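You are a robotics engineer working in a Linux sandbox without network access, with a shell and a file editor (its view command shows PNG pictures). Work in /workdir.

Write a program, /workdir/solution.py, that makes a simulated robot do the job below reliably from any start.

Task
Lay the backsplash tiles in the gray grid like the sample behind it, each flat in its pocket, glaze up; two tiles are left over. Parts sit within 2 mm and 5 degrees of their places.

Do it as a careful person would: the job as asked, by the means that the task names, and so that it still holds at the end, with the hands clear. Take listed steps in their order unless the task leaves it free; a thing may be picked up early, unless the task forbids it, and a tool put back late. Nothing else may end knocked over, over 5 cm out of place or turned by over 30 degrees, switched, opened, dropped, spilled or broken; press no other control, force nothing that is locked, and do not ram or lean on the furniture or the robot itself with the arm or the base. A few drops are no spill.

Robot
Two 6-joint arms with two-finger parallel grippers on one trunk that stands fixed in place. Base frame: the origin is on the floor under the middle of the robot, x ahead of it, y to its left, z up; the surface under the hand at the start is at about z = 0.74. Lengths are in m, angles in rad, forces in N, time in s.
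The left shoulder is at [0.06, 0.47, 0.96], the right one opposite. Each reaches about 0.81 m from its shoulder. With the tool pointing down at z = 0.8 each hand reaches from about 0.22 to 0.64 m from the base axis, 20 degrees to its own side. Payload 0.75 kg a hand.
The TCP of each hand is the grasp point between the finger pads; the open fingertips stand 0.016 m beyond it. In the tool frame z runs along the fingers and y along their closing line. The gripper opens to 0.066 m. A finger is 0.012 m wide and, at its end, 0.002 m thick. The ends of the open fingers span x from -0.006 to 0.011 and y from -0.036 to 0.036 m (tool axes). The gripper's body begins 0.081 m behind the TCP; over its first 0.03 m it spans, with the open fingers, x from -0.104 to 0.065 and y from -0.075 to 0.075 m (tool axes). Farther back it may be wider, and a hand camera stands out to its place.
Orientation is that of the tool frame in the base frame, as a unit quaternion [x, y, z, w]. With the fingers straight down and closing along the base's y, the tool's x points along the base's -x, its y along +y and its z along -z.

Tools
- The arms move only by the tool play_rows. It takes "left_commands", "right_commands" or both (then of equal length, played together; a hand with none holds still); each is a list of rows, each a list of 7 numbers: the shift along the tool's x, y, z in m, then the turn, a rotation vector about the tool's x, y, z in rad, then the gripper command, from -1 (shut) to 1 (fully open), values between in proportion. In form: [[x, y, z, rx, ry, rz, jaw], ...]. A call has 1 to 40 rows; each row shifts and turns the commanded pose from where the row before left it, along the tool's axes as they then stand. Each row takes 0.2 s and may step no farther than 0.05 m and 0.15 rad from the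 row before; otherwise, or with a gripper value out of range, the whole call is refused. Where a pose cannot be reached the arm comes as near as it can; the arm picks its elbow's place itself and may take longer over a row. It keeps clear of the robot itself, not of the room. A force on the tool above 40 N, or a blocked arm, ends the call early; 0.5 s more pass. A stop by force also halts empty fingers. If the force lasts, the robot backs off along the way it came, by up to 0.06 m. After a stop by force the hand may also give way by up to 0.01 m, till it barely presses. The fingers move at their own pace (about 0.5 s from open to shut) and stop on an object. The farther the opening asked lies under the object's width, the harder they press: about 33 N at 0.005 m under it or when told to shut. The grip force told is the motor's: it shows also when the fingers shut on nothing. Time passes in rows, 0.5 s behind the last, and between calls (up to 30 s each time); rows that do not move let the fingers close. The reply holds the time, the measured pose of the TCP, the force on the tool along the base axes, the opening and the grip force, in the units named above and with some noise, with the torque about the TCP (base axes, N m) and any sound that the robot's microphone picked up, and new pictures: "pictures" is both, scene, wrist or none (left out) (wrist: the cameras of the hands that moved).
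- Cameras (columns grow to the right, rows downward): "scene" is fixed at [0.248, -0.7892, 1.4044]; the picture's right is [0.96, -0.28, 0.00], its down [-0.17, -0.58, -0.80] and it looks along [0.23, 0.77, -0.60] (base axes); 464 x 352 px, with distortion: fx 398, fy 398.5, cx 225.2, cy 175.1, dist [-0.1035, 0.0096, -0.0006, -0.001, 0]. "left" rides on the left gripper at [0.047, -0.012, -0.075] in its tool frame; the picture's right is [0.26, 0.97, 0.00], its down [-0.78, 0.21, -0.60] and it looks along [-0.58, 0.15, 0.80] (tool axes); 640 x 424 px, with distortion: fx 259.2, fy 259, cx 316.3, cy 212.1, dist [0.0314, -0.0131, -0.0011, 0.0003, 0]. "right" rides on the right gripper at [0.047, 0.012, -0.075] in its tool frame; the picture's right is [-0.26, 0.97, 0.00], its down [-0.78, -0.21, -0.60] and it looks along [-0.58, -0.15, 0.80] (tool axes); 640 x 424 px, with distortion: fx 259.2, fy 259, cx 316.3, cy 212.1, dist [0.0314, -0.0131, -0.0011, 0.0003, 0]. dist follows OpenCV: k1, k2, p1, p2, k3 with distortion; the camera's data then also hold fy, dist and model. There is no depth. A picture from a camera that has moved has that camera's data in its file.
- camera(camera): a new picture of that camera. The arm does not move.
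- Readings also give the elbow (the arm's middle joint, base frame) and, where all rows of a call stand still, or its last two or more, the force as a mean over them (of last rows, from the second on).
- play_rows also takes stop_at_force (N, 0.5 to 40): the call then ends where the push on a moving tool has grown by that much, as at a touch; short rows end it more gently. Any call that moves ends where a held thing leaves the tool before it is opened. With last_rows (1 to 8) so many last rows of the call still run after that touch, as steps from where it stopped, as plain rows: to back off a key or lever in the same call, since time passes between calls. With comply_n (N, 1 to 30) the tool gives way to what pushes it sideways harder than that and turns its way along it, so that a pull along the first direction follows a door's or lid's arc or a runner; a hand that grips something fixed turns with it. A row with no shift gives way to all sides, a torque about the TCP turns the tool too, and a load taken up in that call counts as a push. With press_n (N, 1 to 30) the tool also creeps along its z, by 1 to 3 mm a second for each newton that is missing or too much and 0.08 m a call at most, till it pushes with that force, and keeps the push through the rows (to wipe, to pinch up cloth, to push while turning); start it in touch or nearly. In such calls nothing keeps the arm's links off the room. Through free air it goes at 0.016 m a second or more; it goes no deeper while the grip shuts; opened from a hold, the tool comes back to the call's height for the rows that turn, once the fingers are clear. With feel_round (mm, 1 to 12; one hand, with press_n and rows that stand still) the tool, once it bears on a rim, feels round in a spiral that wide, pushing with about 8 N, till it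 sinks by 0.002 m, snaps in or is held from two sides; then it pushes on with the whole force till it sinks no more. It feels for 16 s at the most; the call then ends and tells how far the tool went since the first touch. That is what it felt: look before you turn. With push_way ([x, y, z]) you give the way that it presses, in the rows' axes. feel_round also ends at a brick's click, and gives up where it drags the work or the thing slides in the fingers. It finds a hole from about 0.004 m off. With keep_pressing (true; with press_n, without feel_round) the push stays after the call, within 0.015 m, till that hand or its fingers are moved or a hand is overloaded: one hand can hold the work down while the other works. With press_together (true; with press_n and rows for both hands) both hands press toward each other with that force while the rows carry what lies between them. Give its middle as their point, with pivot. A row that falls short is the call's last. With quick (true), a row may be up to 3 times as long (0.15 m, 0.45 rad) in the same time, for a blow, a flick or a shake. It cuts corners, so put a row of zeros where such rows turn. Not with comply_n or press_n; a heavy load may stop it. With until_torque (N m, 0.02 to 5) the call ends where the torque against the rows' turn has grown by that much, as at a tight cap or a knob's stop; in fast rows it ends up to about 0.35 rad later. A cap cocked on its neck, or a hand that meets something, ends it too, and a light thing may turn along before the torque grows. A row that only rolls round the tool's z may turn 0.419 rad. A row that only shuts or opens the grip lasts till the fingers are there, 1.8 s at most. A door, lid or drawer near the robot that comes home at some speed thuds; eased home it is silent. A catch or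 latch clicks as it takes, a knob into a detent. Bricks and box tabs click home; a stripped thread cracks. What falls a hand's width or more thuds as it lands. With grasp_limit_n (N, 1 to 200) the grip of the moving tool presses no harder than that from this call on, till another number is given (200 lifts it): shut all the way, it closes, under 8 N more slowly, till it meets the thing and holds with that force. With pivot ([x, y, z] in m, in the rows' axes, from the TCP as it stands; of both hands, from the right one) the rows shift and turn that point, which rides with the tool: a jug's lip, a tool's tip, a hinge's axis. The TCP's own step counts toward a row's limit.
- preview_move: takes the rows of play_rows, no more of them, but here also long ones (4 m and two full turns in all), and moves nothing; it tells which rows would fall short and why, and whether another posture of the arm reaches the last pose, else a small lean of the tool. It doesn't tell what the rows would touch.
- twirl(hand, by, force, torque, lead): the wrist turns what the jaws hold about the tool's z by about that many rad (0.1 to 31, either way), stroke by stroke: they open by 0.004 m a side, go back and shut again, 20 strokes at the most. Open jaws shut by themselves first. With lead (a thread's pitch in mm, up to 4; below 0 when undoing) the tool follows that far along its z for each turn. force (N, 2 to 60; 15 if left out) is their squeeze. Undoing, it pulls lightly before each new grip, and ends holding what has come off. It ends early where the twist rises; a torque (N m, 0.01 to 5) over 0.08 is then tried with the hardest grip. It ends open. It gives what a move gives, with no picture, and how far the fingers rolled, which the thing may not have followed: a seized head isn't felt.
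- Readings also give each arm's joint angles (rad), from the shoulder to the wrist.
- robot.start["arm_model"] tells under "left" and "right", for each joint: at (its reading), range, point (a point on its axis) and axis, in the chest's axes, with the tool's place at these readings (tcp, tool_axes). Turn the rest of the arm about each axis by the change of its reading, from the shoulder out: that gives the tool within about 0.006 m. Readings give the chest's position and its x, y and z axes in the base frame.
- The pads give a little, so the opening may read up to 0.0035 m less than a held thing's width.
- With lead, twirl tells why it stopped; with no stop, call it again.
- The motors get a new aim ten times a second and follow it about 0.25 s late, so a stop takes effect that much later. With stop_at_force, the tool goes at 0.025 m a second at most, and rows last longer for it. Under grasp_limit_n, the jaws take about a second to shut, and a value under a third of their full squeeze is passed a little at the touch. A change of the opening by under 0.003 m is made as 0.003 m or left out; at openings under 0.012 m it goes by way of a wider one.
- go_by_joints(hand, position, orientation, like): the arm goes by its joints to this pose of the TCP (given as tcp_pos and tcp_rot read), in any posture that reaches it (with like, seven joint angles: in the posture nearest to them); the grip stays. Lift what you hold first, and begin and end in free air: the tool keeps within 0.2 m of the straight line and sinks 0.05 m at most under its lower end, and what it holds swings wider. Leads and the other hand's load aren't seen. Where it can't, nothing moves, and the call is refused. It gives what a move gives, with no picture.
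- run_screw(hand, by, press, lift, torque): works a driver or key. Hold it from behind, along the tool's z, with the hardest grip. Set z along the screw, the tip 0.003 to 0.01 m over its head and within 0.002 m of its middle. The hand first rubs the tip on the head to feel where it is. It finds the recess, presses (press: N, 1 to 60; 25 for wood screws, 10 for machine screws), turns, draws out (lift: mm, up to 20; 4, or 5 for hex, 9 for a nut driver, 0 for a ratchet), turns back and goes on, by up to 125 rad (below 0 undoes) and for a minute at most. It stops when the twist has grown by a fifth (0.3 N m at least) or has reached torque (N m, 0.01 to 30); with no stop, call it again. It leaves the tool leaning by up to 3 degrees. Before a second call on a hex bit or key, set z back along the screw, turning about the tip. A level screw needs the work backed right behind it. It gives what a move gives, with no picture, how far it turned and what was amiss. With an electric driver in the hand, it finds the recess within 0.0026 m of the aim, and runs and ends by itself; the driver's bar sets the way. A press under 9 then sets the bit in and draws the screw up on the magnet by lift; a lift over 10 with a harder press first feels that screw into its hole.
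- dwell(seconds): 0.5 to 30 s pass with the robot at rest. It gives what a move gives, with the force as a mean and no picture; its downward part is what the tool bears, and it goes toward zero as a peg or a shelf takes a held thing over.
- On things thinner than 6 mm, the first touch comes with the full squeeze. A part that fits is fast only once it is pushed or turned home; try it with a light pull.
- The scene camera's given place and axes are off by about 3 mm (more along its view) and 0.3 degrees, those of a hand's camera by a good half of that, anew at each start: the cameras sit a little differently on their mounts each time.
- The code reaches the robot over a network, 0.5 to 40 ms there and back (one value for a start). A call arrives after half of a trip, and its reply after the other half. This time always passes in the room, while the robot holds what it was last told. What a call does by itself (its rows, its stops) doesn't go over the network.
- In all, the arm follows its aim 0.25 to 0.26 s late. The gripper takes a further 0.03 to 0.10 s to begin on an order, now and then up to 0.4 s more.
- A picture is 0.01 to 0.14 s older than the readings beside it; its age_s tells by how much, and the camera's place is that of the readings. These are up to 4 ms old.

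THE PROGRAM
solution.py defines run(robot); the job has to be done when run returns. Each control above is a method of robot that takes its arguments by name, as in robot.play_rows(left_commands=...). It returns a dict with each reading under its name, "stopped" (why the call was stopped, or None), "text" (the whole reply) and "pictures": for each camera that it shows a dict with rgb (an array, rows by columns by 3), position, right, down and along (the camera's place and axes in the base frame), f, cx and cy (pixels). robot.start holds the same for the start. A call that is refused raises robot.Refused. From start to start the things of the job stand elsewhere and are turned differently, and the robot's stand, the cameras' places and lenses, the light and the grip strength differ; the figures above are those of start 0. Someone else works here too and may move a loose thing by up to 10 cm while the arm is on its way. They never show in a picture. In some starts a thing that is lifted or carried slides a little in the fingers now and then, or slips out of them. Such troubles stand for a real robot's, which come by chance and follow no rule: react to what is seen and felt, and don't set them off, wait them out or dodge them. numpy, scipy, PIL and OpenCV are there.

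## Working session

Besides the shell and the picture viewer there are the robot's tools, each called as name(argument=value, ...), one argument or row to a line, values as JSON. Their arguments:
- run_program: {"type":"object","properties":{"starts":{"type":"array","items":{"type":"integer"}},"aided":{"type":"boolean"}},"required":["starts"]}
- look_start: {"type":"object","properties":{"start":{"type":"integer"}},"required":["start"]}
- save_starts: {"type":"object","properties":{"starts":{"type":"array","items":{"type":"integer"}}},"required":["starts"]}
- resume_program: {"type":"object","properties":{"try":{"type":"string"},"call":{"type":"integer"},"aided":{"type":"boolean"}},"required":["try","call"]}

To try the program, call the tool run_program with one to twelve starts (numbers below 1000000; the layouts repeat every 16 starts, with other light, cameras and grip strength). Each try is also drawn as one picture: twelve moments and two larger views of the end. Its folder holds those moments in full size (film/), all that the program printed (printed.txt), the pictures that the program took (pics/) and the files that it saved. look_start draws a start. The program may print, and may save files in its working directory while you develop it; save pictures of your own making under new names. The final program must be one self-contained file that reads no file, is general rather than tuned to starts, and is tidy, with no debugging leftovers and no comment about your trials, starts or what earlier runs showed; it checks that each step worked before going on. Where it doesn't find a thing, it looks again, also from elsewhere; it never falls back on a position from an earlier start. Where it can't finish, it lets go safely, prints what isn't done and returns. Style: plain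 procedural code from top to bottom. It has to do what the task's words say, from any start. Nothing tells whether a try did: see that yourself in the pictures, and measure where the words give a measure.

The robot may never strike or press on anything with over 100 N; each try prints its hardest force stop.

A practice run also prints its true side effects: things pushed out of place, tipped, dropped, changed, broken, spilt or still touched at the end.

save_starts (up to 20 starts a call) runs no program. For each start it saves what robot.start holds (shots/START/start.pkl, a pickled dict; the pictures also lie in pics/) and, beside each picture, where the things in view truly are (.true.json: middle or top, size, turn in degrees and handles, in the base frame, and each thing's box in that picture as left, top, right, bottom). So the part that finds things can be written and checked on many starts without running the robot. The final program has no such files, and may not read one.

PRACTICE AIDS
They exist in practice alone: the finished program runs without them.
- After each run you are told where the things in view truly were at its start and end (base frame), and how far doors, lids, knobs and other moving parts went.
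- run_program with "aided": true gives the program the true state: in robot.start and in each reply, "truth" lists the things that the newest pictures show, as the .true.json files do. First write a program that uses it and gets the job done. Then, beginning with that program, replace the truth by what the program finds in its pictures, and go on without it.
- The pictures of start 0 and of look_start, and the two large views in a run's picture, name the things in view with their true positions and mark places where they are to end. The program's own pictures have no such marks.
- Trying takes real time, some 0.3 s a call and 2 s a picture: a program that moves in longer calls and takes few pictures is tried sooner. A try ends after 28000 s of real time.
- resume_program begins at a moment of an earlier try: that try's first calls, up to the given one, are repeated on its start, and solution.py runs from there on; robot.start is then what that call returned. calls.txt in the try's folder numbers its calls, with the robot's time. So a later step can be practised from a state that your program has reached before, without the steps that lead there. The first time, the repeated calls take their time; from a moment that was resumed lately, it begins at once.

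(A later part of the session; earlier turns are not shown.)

View /workdir/dev/m.png

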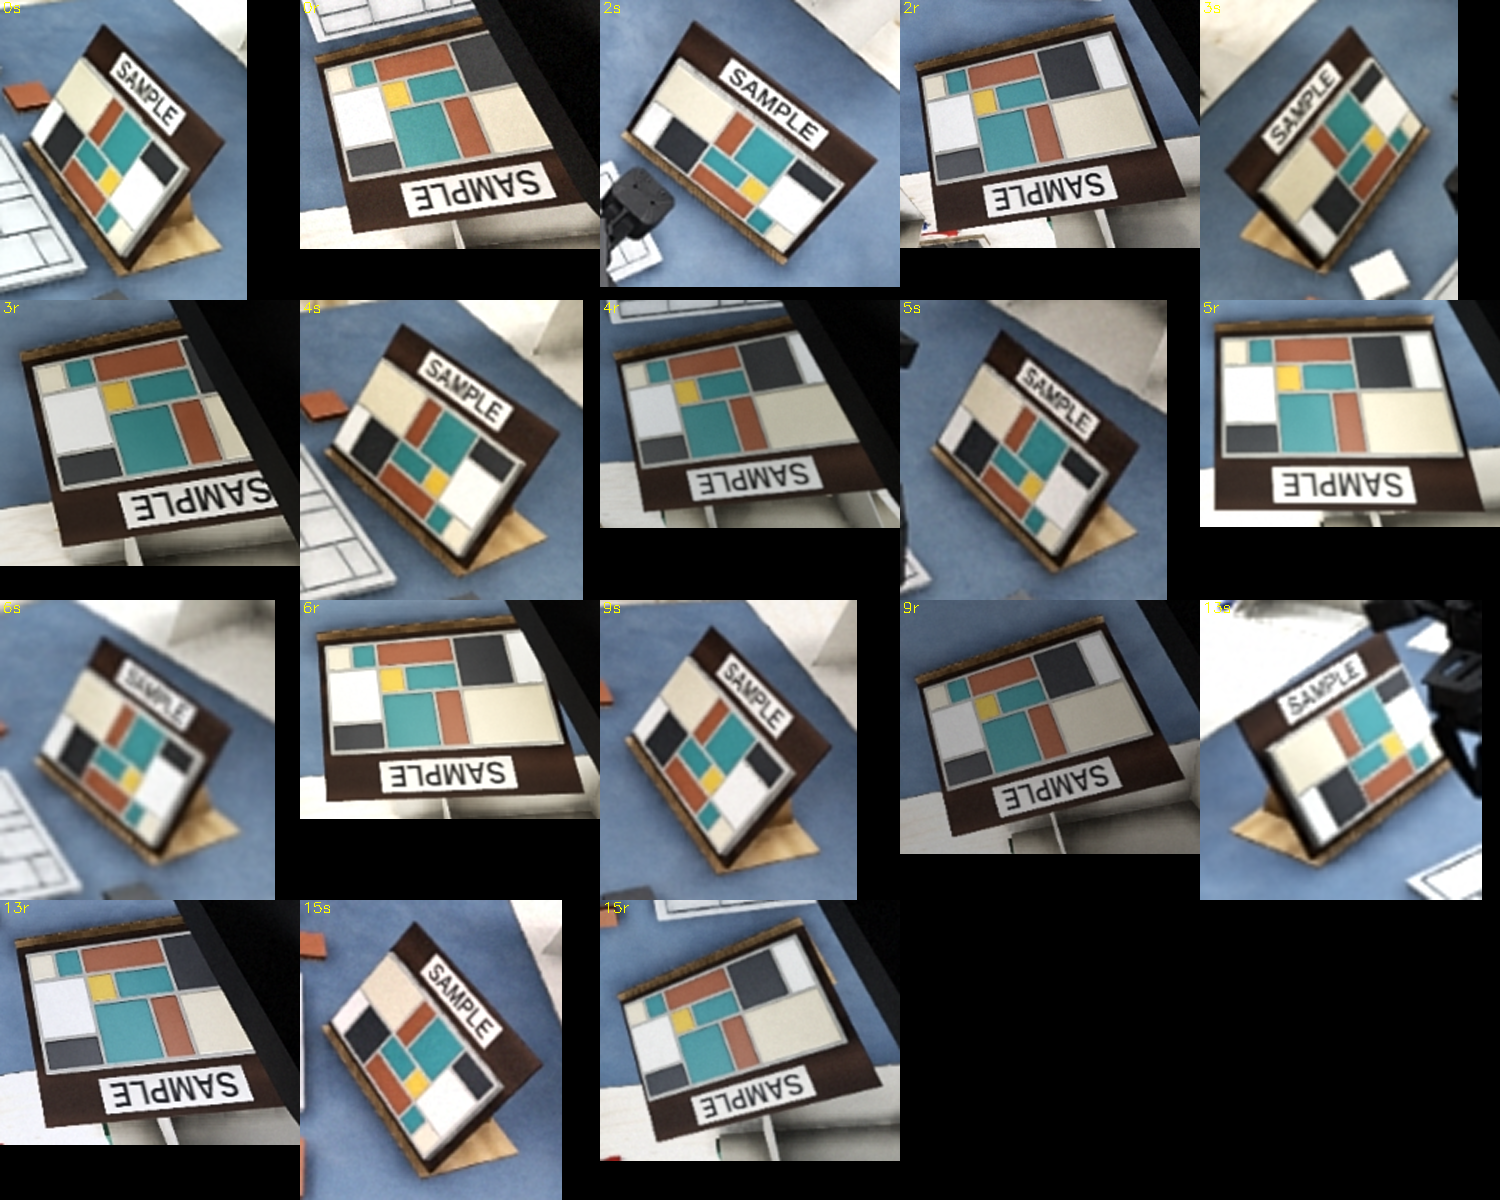

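```bash
cd /workdir; ls; ls src dev; cat src/a_base.py
```

```text
__pycache__
dev
pics
runs
shots
solution.py
src
start0
dev:
S.py
a.png
an1.py
an2.py
an3.py
b.png
c1.png
c2.png
c3.png
camerr.py
crop.py
e2.py
e3.py
e4.py
e5.py
e6.py
e7.py
e8.py
exphead.py
fing.py
fit1.py
fmask.py
fmask2.py
kfit.py
kfit2.py
kin.py
lib.py
m.png
m2.png
mk.sh
mont.py
prof.png
reach.py
resid.py
sc0.png
sc1.png
sc2.png
sc3.png
show.py
summ.py
t1.py
t2.py
tr_004_start0.pkl
tr_004_start12.pkl
track.py
tri.py
vis.py
xhead.py

src:
a_base.py
b_vision.py
c_arm.py
"""Lay the backsplash tiles in the grid like the sample."""
import cv2
import numpy as np
from scipy.optimize import least_squares
from scipy.spatial.transform import Rotation

# ---------------------------------------------------------------- the work
TABLE = 0.74
THICK = 0.012                       # of a tile, and of the grid's board
FLOOR = TABLE + THICK               # the pockets' floor
RIB = 0.004                         # the ribs' height
PITCH, GROUT = 0.028, 0.003
BOARD = np.array([0.124, 0.068])    # half sizes of the grid
# column, row (0 lies toward the sample), width, height, glaze
POCKETS = [(0, 0, 3, 2, "cream"), (3, 0, 1, 2, "brown"), (4, 0, 2, 2, "teal"), (6, 0, 2, 1, "black"),
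           (6, 1, 2, 2, "white"), (0, 2, 1, 2, "white"), (1, 2, 2, 2, "black"), (3, 2, 2, 1, "teal"),
           (5, 2, 1, 1, "yellow"), (3, 3, 3, 1, "brown"), (6, 3, 1, 1, "teal"), (7, 3, 1, 1, "cream")]

# ---------------------------------------------------------------- the robot
SIDE = {"left": 1, "right": -1}
UPPER, OFFSET, FORE, HAND = 0.3, 0.06, 0.3, 0.1997
LOW = np.array([-3.054, -1.815, 0.035, -3.054, -1.833, -3.054])
HIGH = np.array([3.054, 1.2217, 3.107, 3.054, 2.199, 3.054])
FLANGE = np.array([[0, 0, 1], [0, 1, 0], [-1, 0, 0.0]])
OPEN = 0.066
# One finger in the tool frame, y from its pad: two convex hulls, and three straight edges of its outline.
FINGER = [np.array([[10.8, 0, 16.6], [10.8, 1.2, 16.6], [1.5, 0, 16.2], [21, 5, -38], [21, 21, -38],
                    [-35, 12, -64], [-20, 5, -48], [10, 34, -64]]) / 1000,
          np.array([[28, 4, -40], [26, 34, -42], [31, 5, -54], [33, 21, -53], [25, 3.5, -64], [27, 21, -62],
                    [0, 6, -68], [0, 30, -66], [-10, 9, -50]]) / 1000]
FINGER_EDGES = np.array([[[8.73, 1.85, 16.18], [14.55, 13.42, -12.0], [1000, 1000, 0]],
                         [[8.5, 0.12, 16.53], [3.4, 0.02, 16.32], [0, -1000, 0]],
                         [[-1.8, 0.18, 13.77], [-10.72, 2.54, -12.0], [0, -1000, 0]]]) / 1000
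TIP = np.array([[0.0015, 0, 0.0162], [0.0108, 0, 0.0166]])     # the two corners of a fingertip


# ---------------------------------------------------------------- geometry
def rx(a):
    return np.array([[1, 0, 0], [0, np.cos(a), -np.sin(a)], [0, np.sin(a), np.cos(a)]])


def ry(a):
    return np.array([[np.cos(a), 0, np.sin(a)], [0, 1, 0], [-np.sin(a), 0, np.cos(a)]])


def rz(a):
    return np.array([[np.cos(a), -np.sin(a), 0], [np.sin(a), np.cos(a), 0], [0, 0, 1]])


def pose(R=np.eye(3), p=(0, 0, 0)):
    T = np.eye(4)
    T[:3, :3], T[:3, 3] = R, p
    return T


def flat(x, y, yaw, z):
    return pose(rz(yaw), (x, y, z))


def yaw_of(T):
    return np.arctan2(T[1, 0], T[0, 0])


def raised(T, dz):
    return pose(p=(0, 0, dz)) @ T


def inv(T):
    return pose(T[:3, :3].T, -T[:3, :3].T @ T[:3, 3])


def carry(T, points):
    return points @ T[:3, :3].T + T[:3, 3]


def twist(x):
    """The pose for a shift and a rotation vector."""
    return pose(cv2.Rodrigues(np.array(x[3:], float))[0], x[:3])


def untwist(T):
    return np.r_[T[:3, 3], Rotation.from_matrix(T[:3, :3]).as_rotvec()]


def wrap(a, period=2 * np.pi):
    return (a + period / 2) % period - period / 2


def leaning(heading, tilt):
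    """The tool's axes with its x toward heading and the fingers leaning that way by tilt."""
    return rz(heading) @ ry(-tilt) @ np.diag([1.0, -1, -1])


def shoulder(hand):
    return np.array([0.06, 0.47 * SIDE[hand], 0.96])


def forward(hand, q):
    s = SIDE[hand]
    upper = rz(-s * q[0]) @ ry(q[1])
    fore = upper @ ry(q[2] - np.pi / 2)
    R = fore @ rx(-s * q[3]) @ ry(q[4]) @ rx(-s * q[5]) @ FLANGE
    return pose(R, shoulder(hand) + upper @ [OFFSET, 0, UPPER] + FORE * fore[:, 0] + HAND * R[:, 2])


def inverse(hand, T, near=None):
    """Joint angles for a tool pose. Beyond reach they are those of the stretched arm, outside the limits."""
    s = SIDE[hand]
    w = T[:3, 3] - HAND * T[:3, 2] - shoulder(hand)
    turn, r, d, link = np.arctan2(w[1], w[0]), np.hypot(w[0], w[1]), np.linalg.norm(w), np.hypot(OFFSET, UPPER)
    rise = np.arctan2(w[2], r) + np.arccos(min(1.0, (link ** 2 + d ** 2 - FORE ** 2) / (2 * link * d)))
    lift = np.arctan2(UPPER, OFFSET) - rise
    dip = -np.arctan2(w[2] - link * np.sin(rise), r - link * np.cos(rise))
    M = (rz(turn) @ ry(dip)).T @ T[:3, :3] @ FLANGE.T
    q = np.array([-s * turn, lift, dip - lift + np.pi / 2, -s * np.arctan2(M[1, 0], -M[2, 0]),
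                  np.arccos(np.clip(M[0, 0], -1, 1)), -s * np.arctan2(M[0, 1], M[0, 2])])
    return q if near is None else near + wrap(q - near)
```

```bash
cd /workdir; cat src/b_vision.py
```

```text
# ---------------------------------------------------------------- pictures
def camera_pose(picture):
    axes = np.array([picture["right"], picture["down"], picture["along"]]).T
    return pose(Rotation.from_matrix(axes).as_matrix(), picture["position"])


def project(view, points):
    """Pixels of points given in the camera's frame."""
    z = np.maximum(points[..., 2], 0.002)
    x, y = np.clip(points[..., 0] / z, -9, 9), np.clip(points[..., 1] / z, -9, 9)
    k1, k2, p1, p2, k3 = view["dist"]
    r2 = np.minimum(x * x + y * y, 2.6)
    gain = 1 + r2 * (k1 + r2 * (k2 + r2 * k3))
    return np.stack([view["f"] * (x * gain + 2 * p1 * x * y + p2 * (r2 + 2 * x * x)) + view["cx"],
                     view["fy"] * (y * gain + p1 * (r2 + 2 * y * y) + 2 * p2 * x * y) + view["cy"]], -1)


def sample(image, pixels, how=cv2.INTER_LINEAR):
    shape = pixels.shape[:-1]
    grid = np.clip(pixels, -1e4, 1e4).astype(np.float32).reshape(-1, shape[-1], 2)
    return cv2.remap(image, grid, None, how, borderMode=cv2.BORDER_CONSTANT).reshape(shape + image.shape[2:])


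def make_view(picture, mount=None, width=0.0):
    """A picture, with each pixel's distance from the fingers and the frame."""
    view = {key: picture[key] for key in ("f", "fy", "cx", "cy", "dist")}
    view["colour"] = picture["rgb"].astype(np.float32)
    view["gray"] = view["colour"].mean(2)
    view["vivid"] = view["colour"] @ np.float32([[0.33, -1, -0.5], [0.33, 0, 1], [0.33, 1, -0.5]])
    free = np.ones(view["gray"].shape, np.uint8)
    free[[0, -1]] = free[:, [0, -1]] = 0
    for hull in FINGER if mount is not None else []:
        for side in (-1, 1):
            pixels = project(view, carry(inv(mount), (hull + [0, width / 2, 0]) * [1, side, 1]))
            cv2.fillConvexPoly(free, cv2.convexHull(pixels.round().astype(np.int32)), 0)
    view["free"] = cv2.distanceTransform(free, cv2.DIST_L2, 3)
    return view


def edges_in_picture(view, T, points, along, across):
    """Edge points of a model at T in the camera's frame: their pixels, tangents and normals."""
    seen = carry(T, points)
    pixel = project(view, seen)
    tangent = project(view, carry(T, points + along * 1e-3)) - pixel
    tangent /= np.linalg.norm(tangent, axis=1, keepdims=True) + 1e-9
    normal = tangent[:, ::-1] * [1, -1]
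    normal *= np.where(((project(view, carry(T, points + across * 1e-3)) - pixel) * normal).sum(1) < 0, -1, 1)[:, None]
    return seen, pixel, tangent, normal


def profiles(image, pixel, tangent, normal, reach):
    """The image across each edge point, every half pixel."""
    steps = np.arange(-reach - 1, reach + 1.01, 0.5)
    line = pixel[:, None] + steps[None, :, None] * normal[:, None]
    return steps, sum(sample(image, line + k * tangent[:, None], cv2.INTER_CUBIC) for k in range(-2, 3)) / 5


def steepest(steps, slope, reach, favour=1.0):
    """Place and height of each row's peak, near and favoured ones preferred."""
    peak = (slope[:, 1:-1] >= slope[:, :-2]) & (slope[:, 1:-1] >= slope[:, 2:])
    i = 1 + np.argmax((slope * favour * np.exp(-0.5 * (steps / reach) ** 2))[:, 1:-1] * peak, 1)
    rows = np.arange(len(slope))
    a, b, c = slope[rows, i - 1], slope[rows, i], slope[rows, i + 1]
    return steps[i] + 0.5 * np.clip(0.5 * (a - c) / np.minimum(a - 2 * b + c, -1e-6), -1, 1), b * peak[rows, i - 1]


def rises(image, pixel, tangent, normal, reach):
    """Where, and by how much, the image gets brighter along each normal."""
    steps, profile = profiles(image, pixel, tangent, normal, reach)
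    return steepest(steps[2:-2], profile[:, 4:] - profile[:, :-4], reach)


def pixel_shifts(view, T, points, normal):
    """How far edge points move along their normals for a twist of the model in its own frame."""
    seen = carry(T, points)
    push = np.stack([((project(view, seen + e * 1e-5) - project(view, seen - e * 1e-5)) * normal).sum(1) / 2e-5
                     for e in T[:3, :3].T], 1)
    return np.hstack([push, np.cross(points, push)])


def fit_edges(measure, T, spread, reaches, expected=None):
    """Move a model from T till its edges lie on those that measure(T, reach) finds.

    spread tells how far it may be from the expected pose. Returns the pose, the share and number of
    edge points that agree, and how sharply they fix the pose."""
    expected = T if expected is None else expected
    prior = np.diag(1 / np.asarray(spread, float) ** 2)
    for reach in reaches:
        J, offset, strength = measure(T, reach)
        if len(offset) < 8:
            return dict(pose=expected, share=0.0, count=0, sharp=np.zeros((6, 6)))
        back, step = untwist(inv(T) @ expected), np.zeros(6)
        for scale in (9 * reach, reach / 2, reach / 2, reach / 4, reach / 4, reach / 4):
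            weight = strength / (1 + ((offset - J @ step) / scale) ** 2) ** 2
            sharp = J.T @ (J * weight[:, None])
            step = np.linalg.solve(sharp + prior, J.T @ (weight * offset) + prior @ back)
        T = T @ twist(step)
    agree = (strength > 0.1) & (abs(offset - J @ step) < 0.8)
    return dict(pose=T, share=agree.mean(), count=agree.sum(), sharp=sharp, agree=agree)


def hidden(eye, points, tiles, margin=0.0008):
    """Which points lie behind tiles, given as (pose of the top's middle, half sizes)."""
    out = np.zeros(len(points), bool)
    for T, half in tiles:
        start, ends = carry(inv(T), eye), carry(inv(T), points)
        way = np.where(abs(ends - start) < 1e-9, 1e-9, ends - start)
        a = (np.r_[-half - margin, -THICK] - start) / way
        b = (np.r_[half + margin, margin] - start) / way
        out |= np.minimum(a, b).max(1) < np.minimum(np.maximum(a, b).min(1), 1)
    return out


def fit_mount(views, nominal):
    """Where the camera truly sits on the hand, from the outline of the open fingers."""
    parts = np.linspace(0.05, 1, 8)[:, None]
    lines = [np.vstack([edge[:2] + [0, OPEN / 2, 0], edge[2]]) * [1, side, 1]
             for edge in FINGER_EDGES for side in (-1, 1)]
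    points = np.vstack([a + parts * (b - a) for a, b, _ in lines])
    along = np.vstack([0 * parts + (b - a) / np.linalg.norm(b - a) for a, b, _ in lines])
    across = np.vstack([0 * parts + out for _, _, out in lines])
    image = np.log(np.mean([view["gray"] for view in views], 0) + 40)

    def measure(T, reach):
        _, pixel, tangent, normal = edges_in_picture(views[0], T, points, along, across)
        offset, height = rises(image, pixel, tangent, normal, reach)
        return pixel_shifts(views[0], T, points, normal), offset, 10.0 * (height > 0.15)

    fit = fit_edges(measure, inv(nominal), [0.002] * 3 + [0.003] * 3, (16, 12, 8, 5, 3, 2, 2))
    return inv(fit["pose"]) if fit["share"] > 0.6 else None


# ---------------------------------------------------------------- seeing the grid
def rib_points():
    """Points on the ribs in the grid's frame (origin amid the pockets' floor), and the ribs' directions."""
    owner = np.full((10, 6), -1)
    for k, (column, row, width, height, _) in enumerate(POCKETS):
        owner[column + 1:column + width + 1, row + 1:row + height + 1] = k
    found = []
    for column in range(9):
        for row in range(5):
            for part in (0.2, 0.4, 0.6, 0.8):
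                if owner[column, row + 1] != owner[column + 1, row + 1]:
                    found.append([column - 4, 2 - row - part, 0, 0, 1, 0])
                if owner[column + 1, row] != owner[column + 1, row + 1]:
                    found.append([column + part - 4, 2 - row, 0, 1, 0, 0])
    found = np.array(found, float)
    return found[:, :3] * PITCH, found[:, 3:]


RIB_POINTS, RIB_WAYS = rib_points()
RIB_SECTION = np.array([[-1, 0], [1, 0], [-1, 2], [1, 2], [-0.2, 4], [0.2, 4]]) / 1000


def grid_edges(eye):
    """The outlines of the ribs and of the board as seen from eye: points, directions, bright sides, weights."""
    across = np.cross(RIB_WAYS, [0, 0, 1.0])
    corners = RIB_POINTS[:, None] + RIB_SECTION[:, :1] * across[:, None] + RIB_SECTION[:, 1:] * [0, 0, 1.0]
    bearing = ((corners - eye) * across[:, None]).sum(2) / (eye[2] - corners[..., 2])
    each = np.arange(len(corners))
    points = [corners[each, bearing.argmax(1)], corners[each, bearing.argmin(1)]]
    along, bright = [RIB_WAYS, RIB_WAYS], [across, -across]
    for out in np.array([[1.0, 0, 0], [-1, 0, 0], [0, 1, 0], [0, -1, 0]]):
        way = np.cross(out, [0, 0, 1.0])
        length = abs(way[:2]) @ BOARD
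        parts = np.arange(0.006 - length, length - 0.005, 0.007)[:, None]
        points.append(out * (abs(out[:2]) @ BOARD) + parts * way)
        along.append(0 * parts + way)
        bright.append(0 * parts - out)
    points, along, bright = np.vstack(points), np.vstack(along), np.vstack(bright)
    border = np.arange(len(points)) >= 2 * len(each)
    slant = ((eye - points) * bright).sum(1) / eye[2]
    rounding = 0.0008 * (1 + abs(slant) - np.hypot(1, slant)) * (slant > 0)
    shade = np.interp(slant, [-0.3, -0.05, 0.05, 0.2, 0.45, 1.3], [-0.1, 0.3, 0.28, 0, -0.15, -0.3]) / 1000
    return points + bright * np.where(border, rounding, shade)[:, None], along, bright, np.where(border, 0.5, 1)


def fit_grid(view, T, spread, reaches, tiles=(), expected=None):
    """The grid's pose in the camera's frame. Tiles that may hide it are given in the camera's frame too."""
    def measure(T, reach):
        points, along, bright, weight = grid_edges(inv(T)[:3, 3])
        seen, pixel, tangent, normal = edges_in_picture(view, T, points, along, bright)
        ok = (sample(view["free"], pixel) > 5) & (seen[:, 2] > 0.02) & ~hidden(np.zeros(3), seen, tiles, 0.0015)
        if not ok.any():
            return None, [], None
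        offset, height = rises(view["gray"], pixel[ok], tangent[ok], normal[ok], reach)
        strength = np.clip(height / 40, 0, 1) * (height > 10) * weight[ok]
        return pixel_shifts(view, T, points[ok], normal[ok]), offset, strength

    return fit_edges(measure, T, spread, reaches, expected)


def from_above(view, T, xs, ys):
    """The picture laid out on the plane z = 0 of the frame T, and where it shows that plane."""
    X, Y = np.meshgrid(xs, ys)
    seen = carry(T, np.stack([X, Y, 0 * X], -1))
    pixel = project(view, seen)
    return sample(view["colour"], pixel), (sample(view["free"], pixel) > 5) & (seen[..., 2] > 0.02)


def search_grid(view, T, span, turns, count=3, cell=0.0025):
    """The likeliest poses of the grid within span of T, turned by one of the turns."""
    X, Y = np.meshgrid(np.arange(-0.14, 0.14, cell / 4), np.arange(-0.085, 0.085, cell / 4))
    pattern = ((abs(X) < BOARD[0]) & (abs(Y) < BOARD[1])).astype(np.float32)
    for point, way in zip(RIB_POINTS, RIB_WAYS):
        pattern[(abs(X - point[0]) < 0.0015 + way[0] * 0.0042) & (abs(Y - point[1]) < 0.0015 + way[1] * 0.0042)] = 0.3
    pattern = cv2.GaussianBlur(cv2.resize(pattern, None, fx=0.25, fy=0.25, interpolation=cv2.INTER_AREA), (0, 0), 1)
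    pattern -= pattern.mean()
    ones, found = np.ones_like(pattern), []

    def match(a, b):
        return cv2.matchTemplate(a, b, cv2.TM_CCORR)

    for turn in turns:
        frame = T @ pose(rz(turn))
        colour, shown = from_above(view, frame, np.arange(-0.14 - span, 0.14 + span, cell),
                                   np.arange(-0.085 - span, 0.085 + span, cell))
        shown = shown.astype(np.float32)
        image = shown * cv2.GaussianBlur(colour.min(2) * shown / 255, (0, 0), 1) / (cv2.GaussianBlur(shown, (0, 0), 1) + 1e-6)
        n, light, model = match(shown, ones) + 1, match(image, ones), match(shown, pattern)
        scatter = (np.maximum(match(image ** 2, ones) - light ** 2 / n, 0.01)
                   * np.maximum(match(shown, pattern ** 2) - model ** 2 / n, 0.01))
        score = (match(image, pattern) - light * model / n) / np.sqrt(scatter) * (n / pattern.size) ** 0.25
        row, column = np.unravel_index(score.argmax(), score.shape)
        found.append((score.max(), frame @ pose(p=(column * cell - span, row * cell - span, 0))))
    return [T for _, T in sorted(found, key=lambda entry: -entry[0])[:count]]


# ---------------------------------------------------------------- seeing tiles
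INSET = 0.0005          # the glaze ends this far inside a tile's sides
ROUNDING = 0.001        # of its edges
SHAPES = [(1, 1), (2, 1), (2, 2), (3, 1), (3, 2)]


def half_size(shape):
    return (np.array(shape) * PITCH - GROUT) / 2


def hues(colour):
    """Blue against red, and green against both: these stay the same in light and shade."""
    r, g, b = np.moveaxis(np.log(colour + 8), -1, 0)
    return np.stack([b - r, 2 * g - r - b], -1)


def tile_edges(eye, half):
    """The outline of a tile's top as seen from eye: points, directions, outward normals, sides."""
    points, along, outward, sides = [], [], [], []
    for side, out in enumerate(np.array([[1.0, 0, 0], [0, 1, 0], [-1, 0, 0], [0, -1, 0]])):
        way = np.cross(out, [0, 0, 1.0])
        length, reach = abs(way[:2]) @ half - 0.003, abs(out[:2]) @ half - INSET - ROUNDING
        parts = np.linspace(-length, length, int(6 + 200 * length))[:, None]
        rim = min(np.arctan2(eye[2], reach - eye @ out), 1.2)
        points.append(out * (reach + ROUNDING * np.sin(rim)) + parts * way + [0, 0, ROUNDING * (np.cos(rim) - 1)])
        along.append(0 * parts + way)
        outward.append(0 * parts + out)
        sides += [side] * len(parts)
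    return np.vstack(points), np.vstack(along), np.vstack(outward), np.array(sides)


def glaze_edges(view, T, half, reach, others=()):
    """Where the glaze of a tile at T in the camera's frame ends, round its outline."""
    points, along, outward, sides = tile_edges(inv(T)[:3, 3], half)
    seen, pixel, tangent, normal = edges_in_picture(view, T, points, along, outward)
    ok = (sample(view["free"], pixel) > 4) & (seen[:, 2] > 0.02) & ~hidden(np.zeros(3), seen, others)
    if not ok.any():
        return np.zeros((0, 6)), np.zeros(0), np.zeros(0), sides[ok]
    pixel, tangent, normal = pixel[ok], tangent[ok], normal[ok]
    steps, profile = profiles(view["vivid"], pixel, tangent, normal, reach + 2)
    slope = np.linalg.norm(profile[:, 6:-2] - profile[:, 2:-6], axis=2)
    strayed = np.maximum.accumulate(np.linalg.norm(profile - profile[:, :2].mean(1, keepdims=True), axis=2), 1)[:, :-8]
    offset, height = steepest(steps[4:-4], slope, reach, 1 / (1 + (strayed / 25) ** 2))
    return pixel_shifts(view, T, points[ok], normal), offset, np.clip((height - 7) / 15, 0, 1), sides[ok]


def fit_tile(views, T, half, spread, reaches=(8, 5, 3, 3, 2), others=(), expected=None):
    """A tile's pose in the room. Its score is the share of the two worst sides that is seen as it should be."""
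    last = {}

    def measure(T, reach):
        parts = [glaze_edges(view, inv(view["pose"]) @ T, half, reach,
                             [(inv(view["pose"]) @ place, size) for place, size in others]) for view in views]
        J, offset, strength, last["sides"] = [np.concatenate(part) for part in zip(*parts)]
        return J, offset, 4 * strength

    fit = fit_edges(measure, T, spread, reaches, expected)
    fit["sides"] = np.zeros(4)
    if fit["count"]:
        full = np.bincount(tile_edges(np.ones(3), half)[3])
        fit["sides"] = np.bincount(last["sides"][fit["agree"]], minlength=4) / full / len(views)
    return fit


def glaze_colour(view, T, half):
    """The middle colour of a tile's top, or None where too little of it is seen."""
    X, Y = np.meshgrid(*[np.linspace(-0.7 * size, 0.7 * size, 7) for size in half])
    pixel = project(view, carry(inv(view["pose"]) @ T, np.stack([X, Y, 0 * X], -1)))
    shown = sample(view["free"], pixel) > 3
    return np.median(sample(view["colour"], pixel)[shown], 0) if shown.sum() > 12 else None


def table_colour(view):
    """The table's colour in this picture: the commonest of its bluish hues."""
    colour = cv2.blur(view["colour"], (5, 5))[::4, ::4][view["free"][::4, ::4] > 5]
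    colour = colour[(colour.mean(1) > 50) & (colour[:, 2] > 1.15 * colour[:, 0]) & (colour[:, 2] > 1.05 * colour[:, 1])]
    return np.median(colour[colour.mean(1) >= np.median(colour.mean(1))], 0) if len(colour) > 50 else None


def loose_tiles(view, middle, span, cell=0.001):
    """Tiles that lie free on the table within span of middle and are seen whole: (pose, shape, colour)."""
    table = table_colour(view)
    if table is None:
        return []
    xs, ys = [np.arange(at - span, at + span, cell) for at in middle[:2]]
    solid, whole = True, True
    for z in (TABLE + 0.001, FLOOR):
        colour, shown = from_above(view, inv(view["pose"]) @ pose(p=(0, 0, z)), xs, ys)
        solid = solid & (np.linalg.norm(hues(cv2.blur(colour, (3, 3))) - hues(table), axis=2) > 0.22) & shown
        whole = whole & shown
    solid = cv2.morphologyEx(solid.astype(np.uint8), cv2.MORPH_OPEN, np.ones((7, 7)))
    found = []
    for outline in cv2.findContours(solid, cv2.RETR_EXTERNAL, cv2.CHAIN_APPROX_NONE)[0]:
        (column, row), sizes, angle = cv2.minAreaRect(outline)
        yaw = np.radians(angle + 90 * (sizes[1] > sizes[0]))
        sizes = np.sort(sizes)[::-1] * cell
        shape = min(SHAPES, key=lambda shape: abs(2 * half_size(shape) - sizes).max())
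        if abs(2 * half_size(shape) - sizes).max() > 0.011:
            continue
        T = flat(xs[0] + column * cell, ys[0] + row * cell, yaw, FLOOR)
        fit = fit_tile([view], T, half_size(shape), [0.004, 0.004, 0.002, 0.005, 0.005, 0.2], (5, 4, 3, 2, 2))
        colour = glaze_colour(view, fit["pose"], half_size(shape))
        if fit["sides"].min() > 0.25 and fit["share"] > 0.6 and colour is not None:
            found.append(dict(fit, shape=shape, colour=colour, table=table))
    return found
```

```bash
cd /workdir; cat src/c_arm.py; cat dev/xhead.py; cat dev/S.py; cat dev/mk.sh
```

```text
# ---------------------------------------------------------------- the arms
# A joint rests within a band of friction round its aim plus its sag: it stops short whichever way it came.
BAND = np.array([6.5, 15, 10, 3, 2, 5]) / 1000
JITTER = np.array([1.2, 1.8, 2.2, 1.3, 1.8, 1.3]) / 1000      # scatter of a joint that is moved


def read_pose(reply, hand):
    return pose(Rotation.from_quat(reply[hand + "_tcp_rot"]).as_matrix(), reply[hand + "_tcp_pos"])


def take_readings(job, reply):
    for hand, arm in job["arms"].items():
        joints = np.delete(reply[hand + "_joint angles"], 2)
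        arm["q"] = inverse(hand, read_pose(reply, hand), joints)
        arm["width"] = reply[hand + "_grip_width"]
        arm["squeeze"] = reply[hand + "_gripper_force"]
    job["reply"] = reply


def new_arm(start, hand):
    nominal = inv(read_pose(start, hand)) @ camera_pose(start["pictures"][hand])
    return dict(hand=hand, jaw=1.0, aim=None, offsets=np.zeros(6), camera=nominal, mount=nominal, nominal=nominal,
                lag={1: -BAND.copy(), -1: BAND.copy()}, load=0.0, held=None)


def camera_at(arm, q=None):
    return forward(arm["hand"], (arm["q"] if q is None else q) + arm["offsets"]) @ arm["camera"]


def tool_at(arm, q=None):
    """Where the fingers truly are at these readings."""
    return camera_at(arm, q) @ inv(arm["mount"])


def joints_for(arm, T, near=None):
    near = None if near is None else near + arm["offsets"]
    return inverse(arm["hand"], T @ arm["mount"] @ inv(arm["camera"]), near) - arm["offsets"]


def sag(arm, q):
    """How far the joints hang from their aims under the weight of the arm and its load."""
    upper = OFFSET * np.cos(q[1]) + UPPER * np.sin(q[1])
    fore = FORE * np.sin(q[1] + q[2])
    T = forward(arm["hand"], q)
    turn = -SIDE[arm["hand"]] * q[0]
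    out = HAND * (T[0, 2] * np.cos(turn) + T[1, 2] * np.sin(turn))
    weight = 9.81 * arm["load"]
    elbow = 10.5 * fore + 2.6 * out + weight * (fore + out)
    return np.array([0, 0.00315 * (elbow + (18.1 + weight) * upper), 0.0033 * elbow, 0, 0, 0])


def play(job, arm, aims, rest=2, picture=False):
    """Lead the motors through these aims, a row each."""
    rows = []
    for aim in aims:
        step = untwist(inv(forward(arm["hand"], arm["aim"])) @ forward(arm["hand"], aim))
        rows.append([*step.tolist(), arm["jaw"]])
        arm["aim"] = aim
    rows += [[0, 0, 0, 0, 0, 0, arm["jaw"]]] * rest
    while rows:
        part, rows = rows[:40], rows[40:]
        extra = dict(pictures="wrist") if picture and not rows else {}
        reply = job["robot"].play_rows(**{arm["hand"] + "_commands": part}, **extra)
        take_readings(job, reply)
        if reply["stopped"]:
            print("STOPPED", reply["stopped"])
            return False
    return True


def set_aim(job, arm, aim):
    """Give the motors this very aim, by the joints. Only in free air."""
    T = forward(arm["hand"], aim)
    reply = job["robot"].go_by_joints(hand=arm["hand"], position=T[:3, 3].tolist(),
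                                      orientation=Rotation.from_matrix(T[:3, :3]).as_quat().tolist(),
                                      like=np.insert(aim, 2, 0).tolist())
    take_readings(job, reply)
    arm["aim"] = aim


def fine_steps(arm, route, pace):
    """Aims along a route of joint angles, near enough to each other to be rows."""
    aims = []
    for a, b in zip(route, route[1:]):
        count = 1
        while True:
            part = [a + (b - a) * i / count for i in range(count + 1)]
            poses = [forward(arm["hand"], q) for q in part]
            steps = np.array([untwist(inv(A) @ B) for A, B in zip(poses, poses[1:])])
            if np.linalg.norm(steps[:, :3], axis=1).max() <= pace and np.linalg.norm(steps[:, 3:], axis=1).max() < 0.145:
                break
            count += 1
        aims += part[1:]
    return aims


def aim_for(arm, q, way):
    """The aim that brings the joints to q when they move this way (0: it holds them there)."""
    lag = np.where(way > 0, arm["lag"][1], np.where(way < 0, arm["lag"][-1], (arm["lag"][1] + arm["lag"][-1]) / 2))
    return np.clip(q - sag(arm, q) - lag, LOW, HIGH)


def learn_lag(arm, way, gain):
    seen = arm["q"] - arm["aim"] - sag(arm, arm["q"])
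    for sign, lag in arm["lag"].items():
        lag += gain * (way == sign) * np.clip(seen - lag, -0.01, 0.01)


def follow(job, arm, route, pace=0.03, picture=False, learn=0.3):
    """Move along a route of joint angles, making up for sag and friction."""
    aims, last, way = [arm["aim"]], arm["q"], np.zeros(6)
    for q in route:
        way = np.where(abs(q - last) > 0.002, np.sign(q - last), 0)
        aims.append(aim_for(arm, q, way))
        last = q
    done = play(job, arm, fine_steps(arm, aims, pace), picture=picture)
    if done:
        learn_lag(arm, way, learn)
    return done


def straight(arm, T, start=None, step=0.015):
    """The route of joint angles along a straight line to the tool pose T."""
    q = arm["q"] if start is None else start
    A = tool_at(arm, q)
    turn = untwist(inv(A) @ T)[3:]
    count = int(max(1, np.ceil(np.linalg.norm(T[:3, 3] - A[:3, 3]) / step), np.ceil(np.linalg.norm(turn) / 0.12)))
    route = []
    for part in np.arange(1, count + 1) / count:
        R = A[:3, :3] @ twist(np.r_[0, 0, 0, turn * part])[:3, :3]
        q = joints_for(arm, pose(R, A[:3, 3] + (T[:3, 3] - A[:3, 3]) * part), q)
        route.append(q)
    return route


def miss(arm, part, target, q=None):
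    """Shift and turn, in the target's axes, still wanted of a frame that rides on the tool."""
    return -untwist(inv(target) @ tool_at(arm, q) @ part)


def settle(job, arm, part, target, allowed, tries=8, learn=0.4):
    """Bring a frame that rides on the tool to the target, within what is allowed of each shift and turn.

    The last bit is left to the wrist where it can do it, since the large joints move in coarser steps."""
    for _ in range(tries):
        error = miss(arm, part, target) / allowed
        if abs(error).max() < 1:
            return True
        J = np.stack([(error - miss(arm, part, target, arm["q"] + 1e-5 * e) / allowed) / 1e-5 for e in np.eye(6)], 1)
        choices = []
        for large in np.ndindex(2, 2, 2):
            moving = np.r_[large, 1, 1, 1]
            A = J * moving
            step = np.linalg.solve(A.T @ A + 100 * np.eye(6), A.T @ error)
            choices.append((((error - A @ step) ** 2).sum() + ((A * JITTER) ** 2).sum(), step))
        step = min(choices, key=lambda choice: choice[0])[1]
        way = np.where(abs(step) > 0.0005, np.sign(step), 0)
        if not play(job, arm, fine_steps(arm, [arm["aim"], aim_for(arm, arm["q"] + step, way)], 0.03), rest=1):
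            return False
        learn_lag(arm, way, learn)
    return abs(miss(arm, part, target) / allowed).max() < 1


def relax(job, arm):
    """Put the aims amid the friction, so that the arm neither creeps nor presses."""
    return play(job, arm, fine_steps(arm, [arm["aim"], aim_for(arm, arm["q"], np.zeros(6))], 0.03), rest=0)


def set_opening(job, arm, opening, rest=2):
    arm["jaw"] = float(np.clip(2 * opening / OPEN - 1, -1, 1))
    return play(job, arm, [], rest=rest)


def look(job, arm):
    """A new picture from this hand's camera, with the camera's true place."""
    picture = job["robot"].camera(camera=arm["hand"])["pictures"][arm["hand"]]
    view = make_view(picture, arm["mount"], arm["width"])
    view["q"] = inverse(arm["hand"], camera_pose(picture) @ inv(arm["nominal"]), arm["q"])
    view["pose"] = camera_at(arm, view["q"])
    return view


# ---------------------------------------------------------------- calibration
def calibrate(job):
    """Find each arm's joint offsets and camera place, and the grid's places, from the sightings of the grid."""
    arms, sightings = list(job["arms"].values()), job["sightings"]
    known = np.array([[*G[:2, 3], yaw_of(G)] for G in job["places"]]).ravel()
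    first = np.concatenate([np.r_[arm["offsets"], untwist(inv(arm["mount"]) @ arm["camera"])] for arm in arms] + [known])
    spread = np.tile([0.015, 0.02, 0.02, 0.05, 0.05, 0.05] + [0.0007] * 3 + [0.003] * 3, 2)

    def adopt(x):
        for arm, own in zip(arms, x[:24].reshape(2, 12)):
            arm["offsets"], arm["camera"] = own[:6], arm["mount"] @ twist(own[6:])
        job["places"] = [flat(*place, FLOOR) for place in x[24:].reshape(-1, 3)]

    def misfit(x):
        adopt(x)
        return np.concatenate([s["weight"] @ untwist(inv(s["pose"]) @ inv(camera_at(s["arm"], s["q"])) @ job["places"][s["place"]])
                               for s in sightings] + [x[:24] / spread, x[24:] - known])

    result = least_squares(misfit, first, loss="soft_l1", f_scale=2, x_scale=np.r_[spread, known * 0 + 0.01], max_nfev=15)
    return np.linalg.norm(misfit(result.x)[:6 * len(sightings)].reshape(-1, 6), axis=1)


def note_sighting(job, arm, view, fit):
    scatter = np.linalg.inv(fit["sharp"] + np.eye(6)) + np.diag([0.0004] * 3 + [0.0015] * 3) ** 2
    job["sightings"].append(dict(arm=arm, q=view["q"], pose=fit["pose"], place=len(job["places"]) - 1,
                                 weight=np.linalg.inv(np.linalg.cholesky(scatter))))


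def find_grid(view, guess, span, turn, tiles=()):
    """The best fit of the grid round a guess in the room, or None."""
    turns = np.radians(np.arange(-turn, turn + 1, 4))
    fits = [fit_grid(view, T, [0.03] * 3 + [0.15] * 3, (10, 8, 6, 6, 4, 4, 3, 2, 2, 2), tiles)
            for T in search_grid(view, inv(view["pose"]) @ guess, span, turns, 3 if turn < 90 else 6)]
    best = max(fits, key=lambda fit: fit["count"])
    return best if best["count"] > 100 and best["share"] > 0.68 else None


def on_table(T, z):
    return flat(T[0, 3], T[1, 3], yaw_of(T), z)


import pickle,time
np.set_printoptions(precision=2,suppress=True,linewidth=200)
LOG=[]
class Spy:
    def __init__(s,r): s.r=r;s.start=r.start;s.Refused=r.Refused;s.n=0;s.truth={t['name']:t for t in r.start.get('truth',[])}
    def __getattr__(s,k):
        def f(**a):
            r=getattr(s.r,k)(**a);s.n+=1
            for t in r.get('truth',[]):s.truth[t['name']]=t
            return r
        return f
def tpose(job,name):
    t=job['robot'].truth[name];return flat(*t['centre'][:2],np.radians(t['yaw']),t['centre'][2]+(.004 if 'grid' in name else .006))
def tshow(job,name):
    t=job['robot'].truth[name];return (t['centre'],t['yaw'],t['tilt'])
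def snap(job,arm,tag):
    v=look(job,arm)
    LOG.append(dict(tag=tag,hand=arm['hand'],rgb=v['colour'].astype(np.uint8),view={k:v[k] for k in('f','fy','cx','cy','dist','q','pose')},mount=arm['mount'],width=arm['width'],truth=dict(job['robot'].truth),G=job['places'][-1] if job['places'] else None))
    return v
def begin(robot):
    robot=Spy(robot);st=robot.start
    job=dict(robot=robot,arms={h:new_arm(st,h) for h in SIDE},sightings=[],places=[]);take_readings(job,st);return job
PARK=lambda h:pose(leaning(-SIDE[h]*.6,0),(0.28,0.36*SIDE[h],0.95))
def survey(job,hands=('right','left')):
    st=job['robot'].start
    for h,arm in job['arms'].items():
        v=make_view(st['pictures'][h]);arm['mount']=arm['camera']=fit_mount([v],arm['nominal'])
        set_aim(job,arm,aim_for(arm,joints_for(arm,PARK(h)),np.zeros(6)))
    G=tpose(job,'laying grid');job['places']=[G]
    for h in hands:
        arm=job['arms'][h];s=SIDE[h];views=[]
        for dy,d,hd,tl in[(.05,.22,-.9,.15),(0,.20,-1.6,.6),(0,.30,-.8,.45),(0,.19,.1,.7),(.06,.2,.7,.35),(.03,.26,-.2,.1)]:
            R=leaning(hd*s,tl);q=joints_for(arm,pose(R,G[:3,3]+[0,dy*s,0]-R@(arm['mount'][:3,3]+d*np.array([-.3,0,.954]))))
            if (q<LOW).any() or (q>HIGH).any():print('skip',q);continue
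            if abs(q[5]-arm['q'][5])>3:
                follow(job,arm,straight(arm,raised(tool_at(arm),.95-tool_at(arm)[2,3])))
            follow(job,arm,[q]);v=snap(job,arm,'cal');views.append(v)
            f=find_grid(v,G,.06,12)
            if f:note_sighting(job,arm,v,f)
            print(h,f and (f['count'],round(f['share'],2)),(arm['q']-q)*1000)
        arm['mount']=fit_mount(views,arm['nominal'])
        print(calibrate(job),np.degrees(arm['offsets']),untwist(inv(arm['mount'])@arm['camera'])*1000,untwist(inv(G)@job['places'][-1])*1000)
        follow(job,arm,straight(arm,raised(tool_at(arm),.95-tool_at(arm)[2,3])));follow(job,arm,[joints_for(arm,PARK(h))])

def tip_z(arm):
    return carry(tool_at(arm),np.vstack([TIP+[0,arm['width']/2,0],TIP-[0,arm['width']/2,0]]))[:,2]
def grasp_pose(T,heading,tilt,depth,along=0):
    "T: top middle of the tile"
    R=leaning(yaw_of(T)+heading,tilt);low=TIP[0] if tilt>0.05 else TIP.mean(0)
    d=np.array([np.cos(yaw_of(T)+heading),np.sin(yaw_of(T)+heading),0])
    return pose(R,T[:3,3]+d*along-[0,0,depth]-R@low)
def best_heading(arm,T,tilt,opts):
    def cost(k):
        q=joints_for(arm,grasp_pose(T,k*np.pi/2,tilt,0));return abs(wrap(yaw_of(T)+k*np.pi/2+.2*SIDE[arm['hand']]))+9*((q<LOW+.03)|(q>HIGH-.03)).any()
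    return min(opts,key=cost)*np.pi/2
def goto(job,arm,T,up=.86):
    A=tool_at(arm);q=joints_for(arm,raised(T,max(0,up-T[2,3])))
    follow(job,arm,straight(arm,raised(A,max(0,up-A[2,3])))+[q]+straight(arm,T,q))
import glob,pickle,json,sys,time
for _f in sorted(glob.glob('/workdir/src/[a-y]_*.py')): exec(compile(open(_f).read(),_f,'exec'))
np.set_printoptions(precision=4,suppress=True,linewidth=180)
from lib import sheet,plot
def truth(s):
    th={}
    for c in ['scene','left','right']:
        for t in json.load(open(f'/workdir/shots/{s}/pics/000_{c}.true.json'))['things']: th[t['name']]=t
    return th
def start(s): return pickle.load(open(f'/workdir/shots/{s}/start.pkl','rb'))
def tcp(r,h): return pose(Rotation.from_quat(r[h+'_tcp_rot']).as_matrix(),r[h+'_tcp_pos'])
def logview(e):
    v=make_view(dict(e['view'],rgb=e['rgb']),e['mount'],e['width']);v['pose']=e['view']['pose'];v['q']=e['view']['q'];return v
def outline(im,v,T,half,col=(0,0,255),k=1,o=(0,0)):
    P=np.array([[1,1,0],[1,-1,0],[-1,-1,0],[-1,1,0]])*np.r_[half,0];u=(project(v,carry(inv(v['pose'])@T,P))-o+.5)*k-.5
    cv2.polylines(im,[(u*16).round().astype(np.int32)],True,col,1,cv2.LINE_AA,4)
cd /workdir; cat src/[a-c]_*.py dev/xhead.py dev/$1.py > solution.py; python -m py_compile solution.py
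```

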